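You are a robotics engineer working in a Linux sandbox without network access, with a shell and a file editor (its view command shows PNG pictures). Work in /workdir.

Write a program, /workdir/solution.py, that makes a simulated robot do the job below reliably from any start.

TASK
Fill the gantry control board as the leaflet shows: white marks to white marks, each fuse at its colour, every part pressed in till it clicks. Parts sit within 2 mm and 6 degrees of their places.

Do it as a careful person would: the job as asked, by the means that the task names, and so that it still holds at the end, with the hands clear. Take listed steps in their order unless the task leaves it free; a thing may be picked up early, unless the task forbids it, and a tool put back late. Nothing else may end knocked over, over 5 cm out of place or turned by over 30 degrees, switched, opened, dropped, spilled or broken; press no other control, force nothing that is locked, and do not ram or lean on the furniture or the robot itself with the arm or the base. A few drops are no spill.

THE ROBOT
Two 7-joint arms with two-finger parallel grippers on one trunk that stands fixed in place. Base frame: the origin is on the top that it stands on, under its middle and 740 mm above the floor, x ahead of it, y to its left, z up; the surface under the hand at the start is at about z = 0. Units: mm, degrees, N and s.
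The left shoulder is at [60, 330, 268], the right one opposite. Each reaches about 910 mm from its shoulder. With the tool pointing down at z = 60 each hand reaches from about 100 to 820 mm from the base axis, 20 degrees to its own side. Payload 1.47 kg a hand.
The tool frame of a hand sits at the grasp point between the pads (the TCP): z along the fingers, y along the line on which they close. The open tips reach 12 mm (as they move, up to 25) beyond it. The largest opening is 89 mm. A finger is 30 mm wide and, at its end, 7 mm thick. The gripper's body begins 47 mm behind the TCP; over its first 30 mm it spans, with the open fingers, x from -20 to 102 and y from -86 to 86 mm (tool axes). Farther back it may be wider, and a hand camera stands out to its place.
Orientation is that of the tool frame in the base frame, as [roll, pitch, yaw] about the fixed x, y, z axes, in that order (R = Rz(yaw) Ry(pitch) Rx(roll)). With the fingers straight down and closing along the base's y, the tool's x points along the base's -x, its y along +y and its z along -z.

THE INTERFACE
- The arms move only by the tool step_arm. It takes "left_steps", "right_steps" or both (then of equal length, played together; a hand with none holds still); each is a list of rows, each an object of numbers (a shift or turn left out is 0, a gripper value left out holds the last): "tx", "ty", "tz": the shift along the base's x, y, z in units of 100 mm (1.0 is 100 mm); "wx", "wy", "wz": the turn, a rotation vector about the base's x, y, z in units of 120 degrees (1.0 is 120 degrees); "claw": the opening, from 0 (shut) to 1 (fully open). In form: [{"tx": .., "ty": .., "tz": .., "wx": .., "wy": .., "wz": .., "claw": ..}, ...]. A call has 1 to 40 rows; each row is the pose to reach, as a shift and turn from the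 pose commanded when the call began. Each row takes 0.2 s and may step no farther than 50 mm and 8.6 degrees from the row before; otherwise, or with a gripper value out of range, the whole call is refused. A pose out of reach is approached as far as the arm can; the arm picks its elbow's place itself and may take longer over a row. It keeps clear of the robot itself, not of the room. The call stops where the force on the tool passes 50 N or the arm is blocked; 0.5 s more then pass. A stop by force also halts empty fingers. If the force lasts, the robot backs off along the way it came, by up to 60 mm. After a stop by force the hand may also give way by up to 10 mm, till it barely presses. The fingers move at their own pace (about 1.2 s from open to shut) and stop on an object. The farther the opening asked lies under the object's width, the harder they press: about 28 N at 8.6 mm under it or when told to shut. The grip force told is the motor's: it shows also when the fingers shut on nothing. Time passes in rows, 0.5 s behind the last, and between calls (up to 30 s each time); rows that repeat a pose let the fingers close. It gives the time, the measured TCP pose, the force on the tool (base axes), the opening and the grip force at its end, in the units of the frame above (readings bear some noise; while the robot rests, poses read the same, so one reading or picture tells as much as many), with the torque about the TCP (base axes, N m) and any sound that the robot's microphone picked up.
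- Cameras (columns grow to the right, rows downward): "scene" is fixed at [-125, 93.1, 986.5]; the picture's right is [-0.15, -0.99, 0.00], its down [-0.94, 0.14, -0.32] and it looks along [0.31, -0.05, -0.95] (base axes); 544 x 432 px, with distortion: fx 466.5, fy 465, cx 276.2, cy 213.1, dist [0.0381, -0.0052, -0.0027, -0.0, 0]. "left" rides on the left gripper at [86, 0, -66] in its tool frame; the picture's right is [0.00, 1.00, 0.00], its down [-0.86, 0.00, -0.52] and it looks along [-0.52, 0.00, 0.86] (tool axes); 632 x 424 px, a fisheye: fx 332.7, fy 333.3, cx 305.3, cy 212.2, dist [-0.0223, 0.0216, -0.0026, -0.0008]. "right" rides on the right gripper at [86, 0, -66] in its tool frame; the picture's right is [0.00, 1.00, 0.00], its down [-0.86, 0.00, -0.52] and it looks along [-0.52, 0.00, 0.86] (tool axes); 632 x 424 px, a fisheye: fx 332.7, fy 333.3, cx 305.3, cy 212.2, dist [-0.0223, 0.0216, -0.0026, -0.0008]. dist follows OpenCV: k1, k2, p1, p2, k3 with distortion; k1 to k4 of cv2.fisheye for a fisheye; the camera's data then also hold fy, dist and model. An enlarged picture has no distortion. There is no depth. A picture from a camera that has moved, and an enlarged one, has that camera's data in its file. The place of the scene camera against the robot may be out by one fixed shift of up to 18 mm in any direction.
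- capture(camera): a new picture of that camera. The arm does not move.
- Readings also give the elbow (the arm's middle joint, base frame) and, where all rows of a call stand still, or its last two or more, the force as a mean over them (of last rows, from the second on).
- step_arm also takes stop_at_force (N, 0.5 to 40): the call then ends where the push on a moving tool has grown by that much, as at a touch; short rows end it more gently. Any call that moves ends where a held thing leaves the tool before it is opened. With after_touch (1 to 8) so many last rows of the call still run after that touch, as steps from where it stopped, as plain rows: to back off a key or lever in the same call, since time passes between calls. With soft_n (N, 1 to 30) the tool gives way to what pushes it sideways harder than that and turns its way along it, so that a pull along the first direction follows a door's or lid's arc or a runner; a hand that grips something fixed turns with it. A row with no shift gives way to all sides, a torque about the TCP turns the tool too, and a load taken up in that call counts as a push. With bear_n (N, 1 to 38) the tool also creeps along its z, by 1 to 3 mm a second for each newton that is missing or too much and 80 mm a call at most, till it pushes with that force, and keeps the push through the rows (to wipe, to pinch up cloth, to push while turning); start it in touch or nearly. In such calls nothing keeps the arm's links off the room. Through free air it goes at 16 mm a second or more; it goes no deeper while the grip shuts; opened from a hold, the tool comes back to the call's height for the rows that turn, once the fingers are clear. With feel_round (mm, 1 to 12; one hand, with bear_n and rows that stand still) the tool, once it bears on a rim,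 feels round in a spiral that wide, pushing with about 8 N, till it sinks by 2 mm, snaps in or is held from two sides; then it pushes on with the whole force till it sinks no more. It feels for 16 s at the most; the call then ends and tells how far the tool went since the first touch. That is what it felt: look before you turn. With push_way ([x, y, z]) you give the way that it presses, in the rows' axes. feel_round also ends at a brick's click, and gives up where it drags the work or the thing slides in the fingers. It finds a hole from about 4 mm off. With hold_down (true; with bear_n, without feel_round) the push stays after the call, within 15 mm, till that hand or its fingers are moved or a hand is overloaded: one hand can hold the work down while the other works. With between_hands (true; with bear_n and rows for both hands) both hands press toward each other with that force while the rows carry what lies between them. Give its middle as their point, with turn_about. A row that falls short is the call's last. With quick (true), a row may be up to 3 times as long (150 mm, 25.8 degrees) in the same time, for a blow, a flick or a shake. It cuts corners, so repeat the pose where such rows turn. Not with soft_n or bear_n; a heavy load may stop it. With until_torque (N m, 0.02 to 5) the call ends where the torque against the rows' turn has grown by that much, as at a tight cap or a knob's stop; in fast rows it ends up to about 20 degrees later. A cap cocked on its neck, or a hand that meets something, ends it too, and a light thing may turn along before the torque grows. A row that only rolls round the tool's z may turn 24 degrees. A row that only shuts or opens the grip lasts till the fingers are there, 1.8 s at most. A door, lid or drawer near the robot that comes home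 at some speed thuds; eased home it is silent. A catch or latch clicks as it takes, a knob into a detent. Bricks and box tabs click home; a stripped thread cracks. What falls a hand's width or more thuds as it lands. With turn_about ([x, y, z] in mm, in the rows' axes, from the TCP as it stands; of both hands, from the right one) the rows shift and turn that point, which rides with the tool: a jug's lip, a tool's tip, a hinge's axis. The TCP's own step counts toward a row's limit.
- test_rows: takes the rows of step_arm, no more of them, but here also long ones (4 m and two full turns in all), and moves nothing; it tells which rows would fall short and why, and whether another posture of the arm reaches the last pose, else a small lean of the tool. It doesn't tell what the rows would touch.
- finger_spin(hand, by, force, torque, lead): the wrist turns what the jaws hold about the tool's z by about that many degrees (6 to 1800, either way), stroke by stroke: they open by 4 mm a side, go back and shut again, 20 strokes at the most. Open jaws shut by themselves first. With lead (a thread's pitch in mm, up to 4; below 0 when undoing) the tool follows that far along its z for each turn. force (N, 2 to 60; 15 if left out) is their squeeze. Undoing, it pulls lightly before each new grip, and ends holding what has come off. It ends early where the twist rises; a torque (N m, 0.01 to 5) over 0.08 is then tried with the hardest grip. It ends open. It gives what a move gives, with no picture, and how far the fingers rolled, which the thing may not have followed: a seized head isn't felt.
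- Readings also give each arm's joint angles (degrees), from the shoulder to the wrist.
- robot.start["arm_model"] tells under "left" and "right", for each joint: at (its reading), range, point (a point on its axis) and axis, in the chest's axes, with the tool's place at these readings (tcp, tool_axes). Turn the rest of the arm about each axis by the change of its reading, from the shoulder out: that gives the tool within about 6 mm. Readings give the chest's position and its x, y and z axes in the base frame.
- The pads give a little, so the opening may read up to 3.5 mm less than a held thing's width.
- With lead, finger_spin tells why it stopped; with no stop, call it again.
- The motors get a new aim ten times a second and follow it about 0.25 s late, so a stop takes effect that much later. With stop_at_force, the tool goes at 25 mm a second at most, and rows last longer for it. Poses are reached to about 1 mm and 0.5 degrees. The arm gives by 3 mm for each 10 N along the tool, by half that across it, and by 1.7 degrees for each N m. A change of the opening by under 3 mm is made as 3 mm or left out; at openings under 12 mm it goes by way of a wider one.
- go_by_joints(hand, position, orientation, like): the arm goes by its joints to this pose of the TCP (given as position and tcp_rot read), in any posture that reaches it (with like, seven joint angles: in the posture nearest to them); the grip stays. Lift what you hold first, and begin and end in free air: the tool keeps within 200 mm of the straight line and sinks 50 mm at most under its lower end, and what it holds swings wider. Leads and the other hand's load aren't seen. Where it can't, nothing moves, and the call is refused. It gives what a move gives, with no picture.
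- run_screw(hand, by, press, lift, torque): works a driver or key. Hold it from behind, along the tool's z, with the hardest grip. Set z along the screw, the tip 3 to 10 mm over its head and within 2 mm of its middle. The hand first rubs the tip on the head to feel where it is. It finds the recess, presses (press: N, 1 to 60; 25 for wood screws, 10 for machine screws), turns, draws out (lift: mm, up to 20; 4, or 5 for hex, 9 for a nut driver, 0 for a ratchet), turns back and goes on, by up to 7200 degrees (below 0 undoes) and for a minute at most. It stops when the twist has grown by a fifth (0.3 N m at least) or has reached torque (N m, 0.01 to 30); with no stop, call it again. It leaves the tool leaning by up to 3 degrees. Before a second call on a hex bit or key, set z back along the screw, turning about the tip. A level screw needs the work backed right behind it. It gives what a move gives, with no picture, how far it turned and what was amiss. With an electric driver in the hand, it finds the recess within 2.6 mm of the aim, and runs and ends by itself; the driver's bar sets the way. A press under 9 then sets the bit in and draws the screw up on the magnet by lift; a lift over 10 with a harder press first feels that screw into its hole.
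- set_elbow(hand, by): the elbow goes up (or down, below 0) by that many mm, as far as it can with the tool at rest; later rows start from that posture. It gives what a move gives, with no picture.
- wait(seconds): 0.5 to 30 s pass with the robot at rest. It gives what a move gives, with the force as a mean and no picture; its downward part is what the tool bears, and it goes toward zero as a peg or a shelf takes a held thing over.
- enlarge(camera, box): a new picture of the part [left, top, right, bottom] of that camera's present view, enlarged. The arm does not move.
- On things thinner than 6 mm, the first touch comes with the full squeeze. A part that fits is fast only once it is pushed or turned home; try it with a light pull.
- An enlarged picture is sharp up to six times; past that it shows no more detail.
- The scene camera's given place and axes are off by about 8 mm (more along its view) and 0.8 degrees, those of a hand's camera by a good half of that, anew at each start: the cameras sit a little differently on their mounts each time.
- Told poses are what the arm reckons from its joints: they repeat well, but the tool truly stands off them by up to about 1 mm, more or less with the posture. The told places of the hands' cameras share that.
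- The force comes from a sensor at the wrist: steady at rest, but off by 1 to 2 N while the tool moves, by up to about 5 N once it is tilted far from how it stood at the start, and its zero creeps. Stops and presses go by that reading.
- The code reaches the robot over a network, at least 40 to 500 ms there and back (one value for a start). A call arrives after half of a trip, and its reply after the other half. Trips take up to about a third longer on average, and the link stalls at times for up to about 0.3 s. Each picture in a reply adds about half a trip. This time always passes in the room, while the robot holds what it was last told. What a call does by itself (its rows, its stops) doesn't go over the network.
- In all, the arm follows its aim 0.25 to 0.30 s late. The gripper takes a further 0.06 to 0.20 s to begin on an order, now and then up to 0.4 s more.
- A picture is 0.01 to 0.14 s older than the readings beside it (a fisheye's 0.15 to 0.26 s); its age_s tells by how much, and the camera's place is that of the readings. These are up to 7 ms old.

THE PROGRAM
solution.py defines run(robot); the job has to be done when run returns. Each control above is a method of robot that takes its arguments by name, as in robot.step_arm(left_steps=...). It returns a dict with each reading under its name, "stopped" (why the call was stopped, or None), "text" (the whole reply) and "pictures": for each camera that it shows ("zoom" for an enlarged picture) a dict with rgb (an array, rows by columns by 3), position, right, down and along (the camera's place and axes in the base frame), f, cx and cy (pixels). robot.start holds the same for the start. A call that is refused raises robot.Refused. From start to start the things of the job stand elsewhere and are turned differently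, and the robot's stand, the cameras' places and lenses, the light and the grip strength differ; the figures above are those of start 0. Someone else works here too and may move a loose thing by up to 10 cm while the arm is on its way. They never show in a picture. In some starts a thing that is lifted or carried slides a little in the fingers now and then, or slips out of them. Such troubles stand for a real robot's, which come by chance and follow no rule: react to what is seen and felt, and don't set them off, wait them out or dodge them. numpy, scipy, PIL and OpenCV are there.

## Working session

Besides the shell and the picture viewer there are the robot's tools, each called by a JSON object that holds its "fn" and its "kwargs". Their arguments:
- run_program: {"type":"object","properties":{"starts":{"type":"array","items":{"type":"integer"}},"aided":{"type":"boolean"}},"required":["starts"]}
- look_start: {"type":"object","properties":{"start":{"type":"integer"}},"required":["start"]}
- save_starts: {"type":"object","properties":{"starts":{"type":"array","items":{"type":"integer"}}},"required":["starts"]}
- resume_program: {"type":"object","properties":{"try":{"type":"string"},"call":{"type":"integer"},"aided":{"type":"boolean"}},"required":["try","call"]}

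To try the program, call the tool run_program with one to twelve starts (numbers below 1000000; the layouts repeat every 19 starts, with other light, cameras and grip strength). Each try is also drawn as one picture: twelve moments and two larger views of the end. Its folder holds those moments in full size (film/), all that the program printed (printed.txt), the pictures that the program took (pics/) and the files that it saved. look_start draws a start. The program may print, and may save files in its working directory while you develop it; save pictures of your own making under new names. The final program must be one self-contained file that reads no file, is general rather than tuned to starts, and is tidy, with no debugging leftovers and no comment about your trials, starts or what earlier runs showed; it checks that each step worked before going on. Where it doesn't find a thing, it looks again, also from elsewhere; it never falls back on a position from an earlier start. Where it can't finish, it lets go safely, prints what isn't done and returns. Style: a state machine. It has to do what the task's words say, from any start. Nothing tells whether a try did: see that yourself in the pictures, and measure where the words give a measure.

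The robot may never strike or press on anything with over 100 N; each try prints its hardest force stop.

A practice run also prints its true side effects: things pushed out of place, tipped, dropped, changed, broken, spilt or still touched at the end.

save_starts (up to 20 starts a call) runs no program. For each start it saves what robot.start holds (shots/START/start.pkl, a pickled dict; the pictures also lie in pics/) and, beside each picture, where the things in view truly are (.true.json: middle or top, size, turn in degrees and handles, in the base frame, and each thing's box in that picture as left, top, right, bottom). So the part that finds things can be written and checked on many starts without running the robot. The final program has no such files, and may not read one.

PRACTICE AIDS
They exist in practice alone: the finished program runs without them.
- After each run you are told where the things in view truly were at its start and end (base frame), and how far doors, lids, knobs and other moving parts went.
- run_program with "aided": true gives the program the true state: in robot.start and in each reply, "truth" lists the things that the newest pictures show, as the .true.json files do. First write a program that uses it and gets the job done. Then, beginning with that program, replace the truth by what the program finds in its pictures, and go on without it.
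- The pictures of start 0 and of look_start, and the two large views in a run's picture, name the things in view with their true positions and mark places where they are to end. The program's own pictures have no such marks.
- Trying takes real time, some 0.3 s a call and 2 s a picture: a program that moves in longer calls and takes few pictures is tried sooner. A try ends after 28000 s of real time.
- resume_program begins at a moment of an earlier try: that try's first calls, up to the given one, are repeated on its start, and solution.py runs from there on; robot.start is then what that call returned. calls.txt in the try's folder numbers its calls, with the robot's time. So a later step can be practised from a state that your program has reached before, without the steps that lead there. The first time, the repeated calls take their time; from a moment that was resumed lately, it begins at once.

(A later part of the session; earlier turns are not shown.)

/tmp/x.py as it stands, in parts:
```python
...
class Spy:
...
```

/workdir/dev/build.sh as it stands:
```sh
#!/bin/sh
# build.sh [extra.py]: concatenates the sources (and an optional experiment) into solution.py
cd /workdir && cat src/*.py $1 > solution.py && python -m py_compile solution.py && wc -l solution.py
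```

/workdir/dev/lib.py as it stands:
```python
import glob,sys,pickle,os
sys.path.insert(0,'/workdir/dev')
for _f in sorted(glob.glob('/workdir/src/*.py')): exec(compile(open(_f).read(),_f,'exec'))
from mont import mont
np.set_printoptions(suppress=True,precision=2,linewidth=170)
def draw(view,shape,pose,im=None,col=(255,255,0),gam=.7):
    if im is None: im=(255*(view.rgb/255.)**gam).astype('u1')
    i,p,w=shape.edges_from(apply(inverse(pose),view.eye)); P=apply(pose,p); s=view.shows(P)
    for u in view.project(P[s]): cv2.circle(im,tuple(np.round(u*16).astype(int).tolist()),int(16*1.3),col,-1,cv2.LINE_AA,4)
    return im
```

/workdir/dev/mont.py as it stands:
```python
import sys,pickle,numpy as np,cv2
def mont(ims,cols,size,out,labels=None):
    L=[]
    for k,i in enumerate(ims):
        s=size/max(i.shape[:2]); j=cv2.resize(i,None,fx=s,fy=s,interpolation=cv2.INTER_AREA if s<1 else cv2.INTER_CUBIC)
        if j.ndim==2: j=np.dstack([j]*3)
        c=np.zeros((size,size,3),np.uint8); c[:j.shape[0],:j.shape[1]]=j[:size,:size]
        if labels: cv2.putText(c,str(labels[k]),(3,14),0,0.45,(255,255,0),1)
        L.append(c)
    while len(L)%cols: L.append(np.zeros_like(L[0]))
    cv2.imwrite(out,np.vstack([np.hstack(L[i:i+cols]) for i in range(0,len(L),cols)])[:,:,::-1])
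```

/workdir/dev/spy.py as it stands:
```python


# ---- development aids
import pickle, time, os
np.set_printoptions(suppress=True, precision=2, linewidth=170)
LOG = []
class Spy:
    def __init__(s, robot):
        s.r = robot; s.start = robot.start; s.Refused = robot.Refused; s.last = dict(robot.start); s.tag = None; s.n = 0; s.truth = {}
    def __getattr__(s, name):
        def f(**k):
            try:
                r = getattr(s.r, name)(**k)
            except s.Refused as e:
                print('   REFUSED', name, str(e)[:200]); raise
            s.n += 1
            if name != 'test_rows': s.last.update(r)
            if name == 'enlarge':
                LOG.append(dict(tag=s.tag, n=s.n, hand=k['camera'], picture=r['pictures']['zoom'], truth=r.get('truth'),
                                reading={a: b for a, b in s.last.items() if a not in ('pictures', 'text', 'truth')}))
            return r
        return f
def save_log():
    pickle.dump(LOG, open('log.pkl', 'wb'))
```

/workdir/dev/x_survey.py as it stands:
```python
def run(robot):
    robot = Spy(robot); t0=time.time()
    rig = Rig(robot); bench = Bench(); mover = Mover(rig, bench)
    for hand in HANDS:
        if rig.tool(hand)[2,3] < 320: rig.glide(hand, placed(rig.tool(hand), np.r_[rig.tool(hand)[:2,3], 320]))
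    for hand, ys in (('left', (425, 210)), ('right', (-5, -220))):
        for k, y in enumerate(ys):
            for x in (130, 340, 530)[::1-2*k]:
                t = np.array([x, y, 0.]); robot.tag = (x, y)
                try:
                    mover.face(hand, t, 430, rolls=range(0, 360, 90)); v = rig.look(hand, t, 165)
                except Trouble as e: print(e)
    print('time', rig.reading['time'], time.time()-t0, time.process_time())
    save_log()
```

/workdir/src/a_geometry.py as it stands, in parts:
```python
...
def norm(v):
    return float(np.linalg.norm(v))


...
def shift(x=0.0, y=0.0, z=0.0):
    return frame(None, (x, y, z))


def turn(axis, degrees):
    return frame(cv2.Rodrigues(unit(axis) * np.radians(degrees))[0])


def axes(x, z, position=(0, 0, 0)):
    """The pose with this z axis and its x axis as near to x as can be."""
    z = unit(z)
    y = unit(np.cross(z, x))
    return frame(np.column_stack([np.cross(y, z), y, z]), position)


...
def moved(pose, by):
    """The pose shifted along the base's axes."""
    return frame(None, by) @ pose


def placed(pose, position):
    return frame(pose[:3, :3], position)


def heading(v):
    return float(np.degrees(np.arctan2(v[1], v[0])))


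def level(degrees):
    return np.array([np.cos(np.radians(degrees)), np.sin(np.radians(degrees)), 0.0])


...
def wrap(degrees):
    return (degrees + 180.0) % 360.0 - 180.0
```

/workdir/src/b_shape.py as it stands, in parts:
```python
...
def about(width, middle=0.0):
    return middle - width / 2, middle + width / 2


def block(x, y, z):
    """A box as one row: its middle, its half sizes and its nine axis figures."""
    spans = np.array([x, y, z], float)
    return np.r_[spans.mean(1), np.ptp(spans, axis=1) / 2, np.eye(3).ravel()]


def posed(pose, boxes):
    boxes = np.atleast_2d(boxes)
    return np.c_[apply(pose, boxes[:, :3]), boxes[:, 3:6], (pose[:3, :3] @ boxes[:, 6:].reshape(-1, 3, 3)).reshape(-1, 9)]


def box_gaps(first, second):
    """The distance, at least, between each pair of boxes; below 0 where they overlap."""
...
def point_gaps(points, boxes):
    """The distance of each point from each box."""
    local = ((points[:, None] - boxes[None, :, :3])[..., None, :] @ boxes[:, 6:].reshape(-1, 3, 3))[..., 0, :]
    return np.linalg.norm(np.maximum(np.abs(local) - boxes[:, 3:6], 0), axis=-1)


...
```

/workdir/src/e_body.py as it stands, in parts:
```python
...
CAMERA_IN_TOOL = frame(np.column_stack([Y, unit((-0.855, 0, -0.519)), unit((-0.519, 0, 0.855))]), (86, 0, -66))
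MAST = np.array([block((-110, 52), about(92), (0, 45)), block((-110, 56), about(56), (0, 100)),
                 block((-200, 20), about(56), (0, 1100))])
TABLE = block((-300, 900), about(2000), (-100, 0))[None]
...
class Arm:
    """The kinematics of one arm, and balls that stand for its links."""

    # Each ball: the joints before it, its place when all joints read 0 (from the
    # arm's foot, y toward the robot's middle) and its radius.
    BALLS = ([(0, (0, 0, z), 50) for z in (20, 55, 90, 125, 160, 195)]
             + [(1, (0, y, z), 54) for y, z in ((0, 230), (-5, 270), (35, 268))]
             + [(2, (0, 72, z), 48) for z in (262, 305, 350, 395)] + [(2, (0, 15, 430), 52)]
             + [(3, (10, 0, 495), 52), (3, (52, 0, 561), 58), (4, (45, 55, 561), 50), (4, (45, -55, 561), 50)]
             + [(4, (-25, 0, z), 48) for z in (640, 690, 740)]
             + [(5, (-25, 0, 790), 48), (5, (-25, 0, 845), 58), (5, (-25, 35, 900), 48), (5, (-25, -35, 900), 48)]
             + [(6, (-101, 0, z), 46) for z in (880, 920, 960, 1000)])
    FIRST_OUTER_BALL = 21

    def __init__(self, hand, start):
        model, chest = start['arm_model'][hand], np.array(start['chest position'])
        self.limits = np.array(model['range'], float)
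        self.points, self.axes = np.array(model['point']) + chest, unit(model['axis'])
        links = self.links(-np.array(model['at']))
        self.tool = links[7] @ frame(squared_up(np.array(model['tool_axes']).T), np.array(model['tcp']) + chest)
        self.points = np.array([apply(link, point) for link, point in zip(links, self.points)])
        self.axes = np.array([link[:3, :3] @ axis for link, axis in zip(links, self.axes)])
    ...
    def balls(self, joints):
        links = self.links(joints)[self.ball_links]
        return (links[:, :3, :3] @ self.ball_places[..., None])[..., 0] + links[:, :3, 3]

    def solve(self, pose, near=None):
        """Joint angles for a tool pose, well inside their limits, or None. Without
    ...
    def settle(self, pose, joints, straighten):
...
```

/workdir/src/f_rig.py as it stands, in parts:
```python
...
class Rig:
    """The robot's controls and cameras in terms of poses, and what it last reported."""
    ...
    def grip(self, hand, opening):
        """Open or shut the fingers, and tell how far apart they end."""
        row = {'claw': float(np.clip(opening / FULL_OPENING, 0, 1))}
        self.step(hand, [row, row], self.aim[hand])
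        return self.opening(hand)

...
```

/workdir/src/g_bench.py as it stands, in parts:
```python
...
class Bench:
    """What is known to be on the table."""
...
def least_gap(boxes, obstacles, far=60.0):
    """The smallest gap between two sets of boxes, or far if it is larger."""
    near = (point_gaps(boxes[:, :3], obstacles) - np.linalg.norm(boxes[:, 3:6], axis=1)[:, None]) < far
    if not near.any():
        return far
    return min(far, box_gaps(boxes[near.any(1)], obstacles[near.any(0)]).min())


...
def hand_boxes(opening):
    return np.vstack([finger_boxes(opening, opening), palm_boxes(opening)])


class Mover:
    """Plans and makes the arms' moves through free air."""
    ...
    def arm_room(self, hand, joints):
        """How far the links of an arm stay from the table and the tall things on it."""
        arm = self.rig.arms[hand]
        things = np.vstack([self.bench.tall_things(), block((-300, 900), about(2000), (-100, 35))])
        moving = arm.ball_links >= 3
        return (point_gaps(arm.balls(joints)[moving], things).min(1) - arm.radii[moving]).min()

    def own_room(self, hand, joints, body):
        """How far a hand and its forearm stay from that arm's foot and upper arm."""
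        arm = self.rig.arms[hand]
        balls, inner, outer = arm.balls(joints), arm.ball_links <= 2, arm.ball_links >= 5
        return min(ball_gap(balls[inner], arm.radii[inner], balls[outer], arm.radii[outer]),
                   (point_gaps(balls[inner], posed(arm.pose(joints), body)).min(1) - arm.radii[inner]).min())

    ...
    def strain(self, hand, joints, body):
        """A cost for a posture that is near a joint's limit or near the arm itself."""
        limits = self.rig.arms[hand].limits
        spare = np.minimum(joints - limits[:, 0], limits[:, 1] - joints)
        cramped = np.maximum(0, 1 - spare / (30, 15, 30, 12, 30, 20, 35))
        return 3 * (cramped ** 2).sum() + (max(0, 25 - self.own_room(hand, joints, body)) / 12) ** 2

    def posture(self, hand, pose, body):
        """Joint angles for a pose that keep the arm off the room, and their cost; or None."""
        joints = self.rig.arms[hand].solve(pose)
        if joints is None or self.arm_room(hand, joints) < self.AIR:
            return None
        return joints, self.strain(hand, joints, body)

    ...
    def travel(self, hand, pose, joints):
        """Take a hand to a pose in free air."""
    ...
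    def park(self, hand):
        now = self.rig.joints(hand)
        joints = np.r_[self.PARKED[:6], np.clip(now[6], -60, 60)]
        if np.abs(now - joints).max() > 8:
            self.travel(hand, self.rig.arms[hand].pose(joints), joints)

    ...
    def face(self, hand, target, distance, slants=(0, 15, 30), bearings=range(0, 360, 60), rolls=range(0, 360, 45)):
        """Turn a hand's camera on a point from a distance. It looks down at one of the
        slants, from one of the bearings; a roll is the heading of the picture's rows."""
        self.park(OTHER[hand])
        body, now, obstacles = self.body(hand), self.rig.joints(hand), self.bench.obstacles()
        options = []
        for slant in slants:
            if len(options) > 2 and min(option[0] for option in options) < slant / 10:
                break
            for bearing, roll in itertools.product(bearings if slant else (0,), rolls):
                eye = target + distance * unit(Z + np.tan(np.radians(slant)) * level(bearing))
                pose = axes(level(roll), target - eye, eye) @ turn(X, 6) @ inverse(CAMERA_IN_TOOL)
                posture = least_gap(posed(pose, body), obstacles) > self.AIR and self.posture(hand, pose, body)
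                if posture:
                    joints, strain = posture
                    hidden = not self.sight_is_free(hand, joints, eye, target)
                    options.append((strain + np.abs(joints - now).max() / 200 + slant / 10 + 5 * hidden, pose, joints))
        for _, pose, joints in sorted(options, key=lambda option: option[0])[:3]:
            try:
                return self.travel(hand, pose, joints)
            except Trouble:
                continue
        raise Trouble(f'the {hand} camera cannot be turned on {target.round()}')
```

View /workdir/viz/a.png

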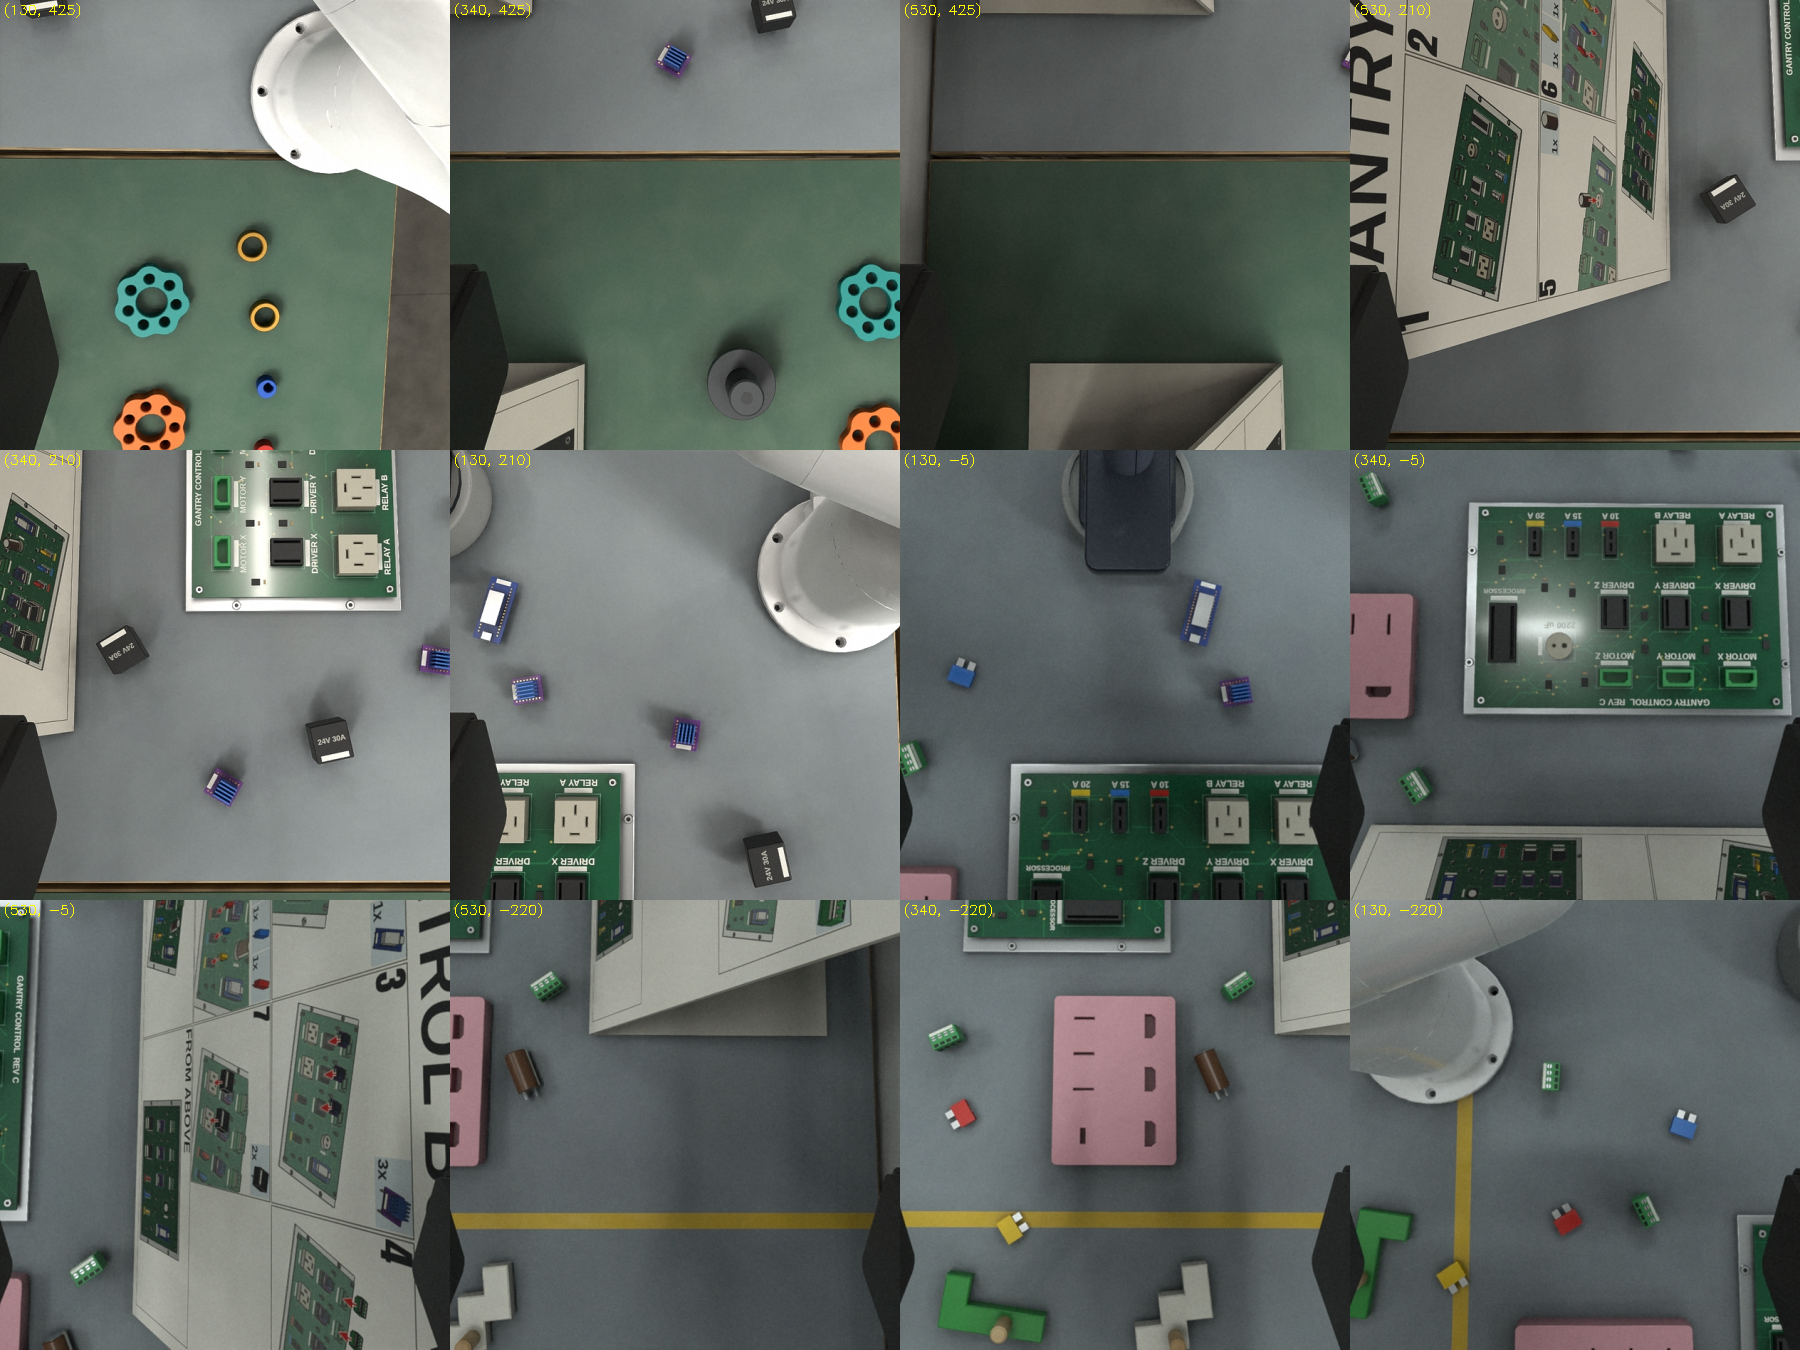

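```bash
cd /workdir; cat > dev/x_self.py <<'E'
def run(robot):
    robot = Spy(robot); rig = Rig(robot); bench = Bench(); mover = Mover(rig, bench)
    bench.leaflet = shift(470, 50, 0)
    rng = np.random.default_rng(1); out = []
    mover.park('right'); h = 'left'; arm = rig.arms[h]
    rig.grip(h, 36)
    for k in range(26):
        mast = k >= 20
        b = rng.uniform(-95, 95) if not mast else rng.uniform(-20, 70)
        centre = np.array([60, 330, 0.]) if not mast else np.array([-20, 0, 0.])
        for _ in range(50):
            p = centre + 240 * level(b) + 100 * Z
            pose = axes(level(rng.uniform(0, 360)), -Z, p); q = arm.solve(pose)
            if q is not None and abs(q[6]) < 135: break
        try: mover.travel(h, pose, q)
        except Trouble as e: print(e); continue
        for tilt, z in ((0, 30), (12, 30), (24, 30), (36, 30), (0, 100), (24, 100)):
            R = turn(np.cross(Z, level(b)), tilt) @ placed(pose, (0, 0, 0))
            mid = placed(R, centre + 240 * level(b) + z * Z); end = placed(R, centre + 40 * level(b) + z * Z)
            rows = rig.rows(h, mid, 15); a = rig.aim[h]
            n0 = len(rows); poses = [moved(mid, -level(b) * d) for d in np.linspace(0, 200, 40 - n0 + 1)[1:]]
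            rows += [rig.rows(h, T, 1000)[-1] for T in poses]
            r = robot.test_rows(left_steps=rows)
            out.append(dict(b=b, tilt=tilt, z=z, n0=n0, poses=poses, q=q, text=r['text'], reply={a: v for a, v in r.items() if a != 'truth'}, mast=mast))
    pickle.dump(out, open('self.pkl', 'wb'))
    for o in out[:3] + out[-2:]: print(o['text'][:500])
E
cat dev/spy.py dev/x_self.py > /tmp/x.py; dev/build.sh /tmp/x.py
```

```text
1063 solution.py
```

{"fn": "run_program", "kwargs": {"starts": [13], "aided": true}}

```text
start 13: the program crashed; ended at 77 s after 149 calls; force stops 0; side effects: none; picture: runs/011_start13/film.png
truly, at the start (base frame, mm): purple stepper driver middle [351.0, 304.0, 12.0], turned 60.0 degrees; green terminal block middle [102.0, -235.0, 12.0], turned -3.0 degrees; purple stepper driver middle [153.0, 86.0, 12.0], turned 9.0 degrees; green terminal block middle [203.0, -163.0, 12.0], turned -155.0 degrees; purple stepper driver middle [186.0, 209.0, 12.0], turned 81.0 degrees; green terminal block middle [432.0, -121.0, 12.0], turned -145.0 degrees; red fuse middle [212.0, -224.0, 3.0], turned -110.0 degrees; blue fuse middle [138.0, -130.0, 3.0], turned -20.0 degrees; yellow fuse middle [257.0, -310.0, 3.0], turned -146.0 degrees; black relay middle [426.0, 201.0, 18.0], turned 31.0 degrees; black relay middle [272.0, 268.0, 18.0], turned -168.0 degrees; blue processor module middle [90.0, 59.0, 10.0], turned -105.0 degrees; brown capacitor middle [414.0, -191.0, 9.0], turned 23.0 degrees; control board leaflet middle [562.0, 52.0, 133.0], turned -90.0 degrees; pink parts holder middle [335.0, -195.0, 8.0], turned -90.0 degrees; white puzzle piece middle [380.0, -368.0, 16.0], turned 96.0 degrees
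truly, at the end (base frame, mm): purple stepper driver middle [351.0, 304.0, 12.0], turned 60.0 degrees; green terminal block middle [102.0, -235.0, 12.0], turned -3.0 degrees; purple stepper driver middle [153.0, 86.0, 12.0], turned 9.0 degrees; green terminal block middle [203.0, -163.0, 12.0], turned -155.0 degrees; purple stepper driver middle [186.0, 209.0, 12.0], turned 81.0 degrees; green terminal block middle [432.0, -121.0, 12.0], turned -145.0 degrees; red fuse middle [212.0, -224.0, 3.0], turned -110.0 degrees; blue fuse middle [138.0, -130.0, 3.0], turned -20.0 degrees; yellow fuse middle [257.0, -310.0, 3.0], turned -146.0 degrees; black relay middle [426.0, 201.0, 18.0], turned 31.0 degrees; black relay middle [272.0, 268.0, 18.0], turned -168.0 degrees; blue processor module middle [90.0, 59.0, 10.0], turned -105.0 degrees; brown capacitor middle [414.0, -191.0, 9.0], turned 23.0 degrees; pink parts holder middle [335.0, -195.0, 8.0], turned -90.0 degrees; pink puzzle piece middle [340.0, -475.0, 16.0], turned 176.0 degrees; white puzzle piece middle [380.0, -368.0, 16.0], turned 96.0 degrees
the left hand cannot get there (no way is free)
AttributeError: 'NoneType' object has no attribute 'radians'

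The above exception was the direct cause of the following exception:

Traceback (most recent call last):
  File "solution.py", line 1052, in run
    try: mover.travel(h, pose, q)
         ~~~~~~~~~~~~^^^^^^^^^^^^
  File "solution.py", line 961, in travel
    if not all(self.way_is_free(hand, a, b) for a, b in zip(stops, stops[1:])):
           ~~~^^^^^^^^^^^^^^^^^^^^^^^^^^^^^^^^^^^^^^^^^^^^^^^^^^^^^^^^^^^^^^^^
  File "solution.py", line 961, in <genexpr>
    if not all(self.way_is_free(hand, a, b) for a, b in zip(stops, stops[1:])):
               ~~~~~~~~~~~~~~~~^^^^^^^^^^^^
  File "solution.py", line 934, in way_is_free
    needed = min(self.AIR, room(start) - 1, room(end) - 1)
                                            ~~~~^^^^^
  File "solution.py", line 931, in room
    return min(least_gap(posed(arm.pose(joints), body), obstacles), self.arm_room(hand, joints),
                               ~~~~~~~~^^^^^^^^
  File "solution.py", line 647, in pose
    return self.links(joints)[7] @ self.tool
           ~~~~~~~~~~^^^^^^^^
  File "solution.py", line 641, in links
    for point, axis, angle in zip(self.points, self.axes, np.radians(joints)):
                                                          ~~~~~~~~~~^^^^^^^^
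TypeError: loop of ufunc does not support argument 0 of type NoneType which has no callable radians method
```

```bash
cd /workdir; sed -i 's/        try: mover.travel(h, pose, q)/        if q is None: continue\n        try: mover.travel(h, pose, q)/; s/b = rng.uniform(-95, 95) if not mast else rng.uniform(-20, 70)/b = rng.uniform(-95, 95) if not mast else rng.uniform(-20, 40)/' dev/x_self.py; cat dev/spy.py dev/x_self.py > /tmp/x.py; dev/build.sh /tmp/x.py
```

```text
1064 solution.py
```

{"fn": "run_program", "kwargs": {"starts": [13], "aided": true}}

```text
start 13: the program ran to its end; ended at 88 s after 177 calls; force stops 0; side effects: none; picture: runs/012_start13/film.png
truly, at the start (base frame, mm): purple stepper driver middle [351.0, 304.0, 12.0], turned 60.0 degrees; green terminal block middle [102.0, -235.0, 12.0], turned -3.0 degrees; purple stepper driver middle [153.0, 86.0, 12.0], turned 9.0 degrees; green terminal block middle [203.0, -163.0, 12.0], turned -155.0 degrees; purple stepper driver middle [186.0, 209.0, 12.0], turned 81.0 degrees; green terminal block middle [432.0, -121.0, 12.0], turned -145.0 degrees; red fuse middle [212.0, -224.0, 3.0], turned -110.0 degrees; blue fuse middle [138.0, -130.0, 3.0], turned -20.0 degrees; yellow fuse middle [257.0, -310.0, 3.0], turned -146.0 degrees; black relay middle [426.0, 201.0, 18.0], turned 31.0 degrees; black relay middle [272.0, 268.0, 18.0], turned -168.0 degrees; blue processor module middle [90.0, 59.0, 10.0], turned -105.0 degrees; brown capacitor middle [414.0, -191.0, 9.0], turned 23.0 degrees; control board leaflet middle [562.0, 52.0, 133.0], turned -90.0 degrees; pink parts holder middle [335.0, -195.0, 8.0], turned -90.0 degrees; white puzzle piece middle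 [380.0, -368.0, 16.0], turned 96.0 degrees
truly, at the end (base frame, mm): purple stepper driver middle [351.0, 304.0, 12.0], turned 60.0 degrees; green terminal block middle [102.0, -235.0, 12.0], turned -3.0 degrees; purple stepper driver middle [153.0, 86.0, 12.0], turned 9.0 degrees; green terminal block middle [203.0, -163.0, 12.0], turned -155.0 degrees; purple stepper driver middle [186.0, 209.0, 12.0], turned 81.0 degrees; green terminal block middle [432.0, -121.0, 12.0], turned -145.0 degrees; red fuse middle [212.0, -224.0, 3.0], turned -110.0 degrees; blue fuse middle [138.0, -130.0, 3.0], turned -20.0 degrees; yellow fuse middle [257.0, -310.0, 3.0], turned -146.0 degrees; black relay middle [426.0, 201.0, 18.0], turned 31.0 degrees; black relay middle [272.0, 268.0, 18.0], turned -168.0 degrees; blue processor module middle [90.0, 59.0, 10.0], turned -105.0 degrees; brown capacitor middle [414.0, -191.0, 9.0], turned 23.0 degrees; pink puzzle piece middle [340.0, -475.0, 16.0], turned 176.0 degrees; white puzzle piece middle [380.0, -368.0, 16.0], turned 96.0 degrees; red puzzle piece middle [230.0, -480.0, 16.0], turned 10.0 degrees
the left hand cannot get there (no way is free)
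left hand would fall short: row 17, 18, 19, 20, 21, 22, 23, 24, 25, 26, 27, 28, 29, 30, 31, 32, 33, 34, 35, 36, 37, 38, 39, 40 (row 17: joint 4 at its end (1 is at the shoulder); short by 6.0 mm and 0.0 degrees; no clear posture reaches the last pose from here)
left hand would fall short: row 26, 27, 28, 29, 30, 31, 32, 33, 34, 35, 36, 37, 38, 39, 40 (row 26: the arm would meet the robot's body; short by 6.0 mm and 0.0 degrees; no clear posture reaches the last pose from here)
left hand would fall short: row 30, 31, 32, 33, 34, 35, 36, 37, 38, 39, 40 (row 30: joint 4 at its end (1 is at the shoulder); short by 8.0 mm and 0.0 degrees; no clear posture reaches the last pose from here)
left hand would fall short: row 30, 31, 32, 33, 34, 35, 36, 37, 38, 39, 40 (row 30: the arm would meet the robot's body; short by 3.0 mm and 0.0 degrees; no clear posture reaches the last pose from here)
left hand would fall short: row 33, 34, 35, 36, 37, 38, 39, 40 (row 33: the arm would meet the robot's body; short by 4.0 mm and 0.0 degrees; no clear posture reaches the last pose from here)
```

```bash
cd /workdir; cat > dev/t_self.py <<'E'
import sys,re; sys.path.insert(0,'/workdir/dev')
from lib import *
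d=pickle.load(open('/workdir/shots/13/start.pkl','rb'))
class R: start=d
rig=Rig(R); bench=Bench(); m=Mover(rig,bench); arm=rig.arms['left']; body=hand_boxes(36)
res=[]
for o in pickle.load(open('/workdir/runs/012_start13/self.pkl','rb')):
    g=re.search(r'\(row (\d+): ([^;]*);',o['text'])
    if not g: print('ok',o['b']); continue
    k=int(g[1])-1-o['n0']
    if k<1: print('early',round(o['b']),o['tilt'],g[2]); continue
    q=o['q']
    for T in o['poses'][:k]:
        q2=arm.settle(T,q.copy(),False)
        if q2 is None: break
        q=q2
    T=o['poses'][k-1]; qn=arm.solve(T)
    c=np.array([-20,0,0]) if o['mast'] else np.array([60,330,0])
    room=lambda q:(m.own_room('left',q,body) if not o['mast'] else min(m.arm_room('left',q),least_gap(posed(arm.pose(q),body),MAST))) if q is not None else np.nan
    res.append((o['mast'],g[2][:22],round(o['b']),round(wrap(heading(T[:3,0])-o['b'])),o['tilt'],o['z'],round(norm((T[:3,3]-c)[:2])),round(room(q2),0),round(room(qn),0),None if qn is None else qn[[1,3,5]].round()))
import collections
for key in sorted({r[:2] for r in res}):
    rs=[r for r in res if r[:2]==key]; v=np.array([r[8] for r in rs],float)
    print(key,len(rs),'room pct',np.nanpercentile(v,[0,10,50,90,100]) if np.isfinite(v).any() else None,'noIK',np.isnan(v).sum())
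for r in res:
    if r[5]==30 and r[4] in (0,24): print(*r[1:])
E
python dev/t_self.py
```

```text
(False, 'joint 2, 4 at its end ') 17 room pct None noIK 17
(False, 'joint 4 at its end (1 ') 25 room pct None noIK 25
(False, 'the arm would meet the') 72 room pct [ 8. 12. 22. 31. 36.] noIK 31
(True, 'the arm would meet the') 36 room pct [-26.  -21.5 -15.   -6.   -3. ] noIK 0
joint 4 at its end (1  2 -20 0 30 177 nan nan None
joint 4 at its end (1  2 -22 24 30 103 nan nan None
joint 4 at its end (1  -68 49 0 30 177 nan nan None
joint 4 at its end (1  -68 52 24 30 103 nan nan None
joint 4 at its end (1  -36 -26 0 30 171 nan nan None
joint 4 at its end (1  -36 -28 24 30 103 nan nan None
joint 4 at its end (1  -17 27 0 30 171 nan nan None
the arm would meet the -17 29 24 30 109 nan nan None
joint 4 at its end (1  48 71 0 30 171 nan nan None
the arm would meet the 48 72 24 30 109 nan nan None
joint 4 at its end (1  55 54 0 30 177 nan nan None
joint 4 at its end (1  55 57 24 30 103 nan nan None
joint 4 at its end (1  -9 57 0 30 177 nan nan None
the arm would meet the -9 59 24 30 114 nan nan None
joint 4 at its end (1  -18 92 0 30 171 nan nan None
the arm would meet the -18 92 24 30 120 20.0 20.0 [-24. 177.  51.]
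joint 4 at its end (1  -45 -45 0 30 171 nan nan None
joint 4 at its end (1  -45 -47 24 30 103 nan nan None
joint 4 at its end (1  -42 35 0 30 177 nan nan None
the arm would meet the -42 37 24 30 109 nan nan None
joint 4 at its end (1  88 107 0 30 177 nan nan None
the arm would meet the 88 106 24 30 109 nan nan None
joint 4 at its end (1  -42 100 0 30 171 nan nan None
the arm would meet the -42 99 24 30 114 nan nan None
joint 4 at its end (1  89 96 0 30 177 nan nan None
the arm would meet the 89 96 24 30 109 nan nan None
joint 4 at its end (1  -73 -63 0 30 171 nan nan None
joint 4 at its end (1  -73 -65 24 30 103 nan nan None
joint 4 at its end (1  53 -82 0 30 171 nan nan None
the arm would meet the 53 -83 24 30 114 nan nan None
joint 4 at its end (1  -8 30 0 30 171 nan nan None
the arm would meet the -8 32 24 30 109 nan nan None
joint 4 at its end (1  27 -80 0 30 171 nan nan None
the arm would meet the 27 -81 24 30 120 20.0 20.0 [-24. 177.  51.]
joint 4 at its end (1  18 76 0 30 171 nan nan None
the arm would meet the 18 77 24 30 120 20.0 20.0 [-24. 177.  51.]
joint 4 at its end (1  65 119 0 30 171 nan nan None
the arm would meet the 65 117 24 30 109 nan nan None
the arm would meet the 11 -100 0 30 120 -16.0 -16.0 [ -4. 162.  22.]
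the arm would meet the 11 -99 24 30 109 -15.0 -15.0 [ -0. 157.  34.]
the arm would meet the -11 -54 0 30 109 -19.0 -19.0 [  3. 153.  24.]
the arm would meet the -11 -56 24 30 103 -11.0 -11.0 [  9. 144.  43.]
the arm would meet the 21 -98 0 30 120 -14.0 -13.0 [ -8. 166.  22.]
the arm would meet the 21 -97 24 30 109 -8.0 -8.0 [ -5. 163.  30.]
the arm would meet the -9 -63 0 30 109 -26.0 -26.0 [  2. 154.  24.]
the arm would meet the -9 -65 24 30 109 -6.0 -6.0 [  8. 145.  42.]
the arm would meet the -9 38 0 30 103 -22.0 -22.0 [  2. 155.  24.]
the arm would meet the -9 40 24 30 103 -7.0 -7.0 [  8. 146.  42.]
the arm would meet the 31 -81 0 30 120 -15.0 -15.0 [-12. 170.  22.]
the arm would meet the 31 -82 24 30 109 -13.0 -13.0 [-10. 169.  25.]
```

```bash
cd /workdir; cat > dev/t_self2.py <<'E'
import sys,re; sys.path.insert(0,'/workdir/dev')
from lib import *
d=pickle.load(open('/workdir/shots/13/start.pkl','rb'))
class R: start=d
rig=Rig(R); bench=Bench(); m=Mover(rig,bench); arm=rig.arms['left']; body=hand_boxes(36); arm.limits[3,1]+=5
rows=[]
for o in pickle.load(open('/workdir/runs/012_start13/self.pkl','rb')):
    g=re.search(r'\(row (\d+): ([^;]*);',o['text'])
    k=int(g[1])-1-o['n0']; T=o['poses'][k-1]; q=arm.solve(T)
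    if q is None or 'meet' not in g[2]: continue
    B=arm.balls(q); bx=posed(arm.pose(q),body)
    if o['mast']:
        G=box_gaps(bx,MAST); i,j=np.unravel_index(G.argmin(),G.shape); H=point_gaps(B[12:],MAST)-arm.radii[12:,None]
        rows.append(('mast',o['z'],o['tilt'],round(o['b']),round(heading(T[:3,0])),T[:2,3].round(),'box',i,j,round(G.min()),'ball',round(H.min())))
    else:
        inner=np.flatnonzero(arm.ball_links<=2); outer=np.flatnonzero(arm.ball_links>=5)
        G=point_gaps(B[inner],bx)-arm.radii[inner,None]; i,j=np.unravel_index(G.argmin(),G.shape)
        H=np.linalg.norm(B[inner][:,None]-B[outer],axis=2)-arm.radii[inner,None]-arm.radii[outer]; a,b=np.unravel_index(H.argmin(),H.shape)
        rows.append(('ped',o['z'],o['tilt'],round(abs(wrap(heading(T[:3,0])-o['b']))),round(norm(T[:2,3]-(60,330))),'box',i,j,round(G.min()),'ball',a,outer[b],round(H.min()),'j4',round(q[3])))
for r in sorted(rows,key=lambda r:r[:4]):
    if r[0]=='mast' and r[2] in (12,24): continue
    if r[0]=='ped' and not (r[2]==36 or r[1]==100 and r[3]%3==0): continue
    print(*r)
E
python dev/t_self2.py
```

```text
mast 30 0 -11 -65 [ 87. -21.] box 6 1 -19 ball -12
mast 30 0 -9 -71 [ 87. -16.] box 6 1 -26 ball -8
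mast 30 0 -9 29 [ 82. -15.] box 6 1 -22 ball -9
mast 30 0 11 -89 [98. 22.] box 5 1 -16 ball 27
mast 30 0 21 -77 [92. 43.] box 6 1 -13 ball 28
mast 30 0 31 -50 [83. 62.] box 5 1 -15 ball 25
mast 30 36 -11 -71 [ 91. -22.] box 0 1 -3 ball 86
mast 30 36 -9 -76 [ 89. -16.] box 2 1 -4 ball 85
mast 30 36 -9 35 [ 85. -16.] box 1 1 -5 ball 82
mast 30 36 11 -87 [85. 20.] box 5 1 -12 ball 81
mast 30 36 21 -75 [83. 40.] box 2 0 -6 ball 83
mast 30 36 31 -52 [71. 55.] box 2 0 -15 ball 82
mast 100 0 -11 -65 [ 60. -16.] box 7 2 -23 ball -13
mast 100 0 -9 -71 [ 60. -12.] box 0 1 -24 ball -9
mast 100 0 -9 29 [ 60. -12.] box 1 1 -21 ball -9
mast 100 0 11 -89 [75. 18.] box 2 1 -12 ball 9
mast 100 0 21 -77 [70. 35.] box 5 2 -16 ball 4
mast 100 0 31 -50 [62. 50.] box 5 2 -14 ball 2
ped 30 36 24 105 box 0 0 24 ball 7 22 65 j4 170
ped 30 36 31 107 box 0 0 24 ball 7 22 67 j4 170
ped 30 36 32 113 box 0 1 30 ball 7 22 73 j4 169
ped 30 36 36 113 box 0 1 29 ball 7 22 73 j4 169
ped 30 36 41 113 box 0 1 28 ball 7 22 73 j4 169
ped 30 36 51 107 box 0 0 20 ball 7 22 67 j4 170
ped 30 36 55 107 box 0 1 20 ball 7 22 67 j4 170
ped 30 36 60 107 box 0 1 19 ball 7 22 67 j4 170
ped 30 36 62 119 box 0 1 31 ball 7 22 79 j4 168
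ped 30 36 67 107 box 0 0 19 ball 7 22 67 j4 170
ped 30 36 74 113 box 2 5 25 ball 7 22 73 j4 169
ped 30 36 79 116 box 2 5 27 ball 7 22 76 j4 168
ped 30 36 82 119 box 2 5 29 ball 7 22 79 j4 168
ped 30 36 84 113 box 2 5 23 ball 7 22 73 j4 169
ped 30 36 91 119 box 2 5 29 ball 7 22 79 j4 168
ped 30 36 95 101 box 2 5 11 ball 7 22 61 j4 171
ped 30 36 98 113 box 2 5 23 ball 7 22 73 j4 169
ped 30 36 104 101 box 2 5 12 ball 7 22 61 j4 171
ped 30 36 114 107 box 0 1 19 ball 7 22 67 j4 170
ped 100 24 57 109 box 2 1 22 ball 7 22 42 j4 175
ped 100 24 72 114 box 4 5 17 ball 7 22 47 j4 174
ped 100 24 81 118 box 4 5 17 ball 7 22 50 j4 173
ped 100 24 96 109 box 4 5 8 ball 7 22 42 j4 175
ped 100 24 99 112 box 4 5 12 ball 7 22 45 j4 174
ped 100 24 117 109 box 4 5 17 ball 7 22 42 j4 175
```

```bash
cd /workdir; python - <<'E'
p='src/e_body.py'; s=open(p).read()
s=s.replace("""MAST = np.array([block((-110, 52), about(92), (0, 45)), block((-110, 56), about(56), (0, 100)),
                 block((-200, 20), about(56), (0, 1100))])""","""MAST = np.array([block((-110, 44), about(80), (0, 45)), block((-110, 48), about(48), (0, 100)),
                 block((-200, 0), about(48), (0, 1100))])""")
s=s.replace("""[(0, (0, 0, z), 50) for z in (20, 55, 90, 125, 160, 195)]
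             + [(1, (0, y, z), 54) for y, z in ((0, 230), (-5, 270), (35, 268))]
             + [(2, (0, 72, z), 48) for z in (262, 305, 350, 395)] + [(2, (0, 15, 430), 52)]""","""[(0, (0, 0, z), 73 if z < 60 else 66) for z in (10, 45, 85, 125, 160, 195)]
             + [(1, (0, y, z), 66) for y, z in ((0, 230), (-5, 270), (35, 268))]
             + [(2, (0, 72, z), 56) for z in (262, 305, 350, 395)] + [(2, (0, 15, 430), 56)]""")
s=s.replace("    FIRST_OUTER_BALL = 21\n","")
open(p,'w').write(s)
p='src/g_bench.py'; s=open(p).read()
s=s.replace("(max(0, 25 - self.own_room(hand, joints, body)) / 12) ** 2","(max(0, 20 - self.own_room(hand, joints, body)) / 10) ** 2")
s=s.replace("""                if posture:
                    joints, strain = posture
""","""                if posture and self.own_room(hand, posture[0], body) > 25:
                    joints, strain = posture
""")
s=s.replace("self.arm_room(hand, joints) < self.AIR:","self.arm_room(hand, joints) < self.AIR / 2:")
open(p,'w').write(s)
E
cat dev/spy.py dev/x_survey.py > /tmp/x.py; dev/build.sh /tmp/x.py
```

```text
1050 solution.py
```

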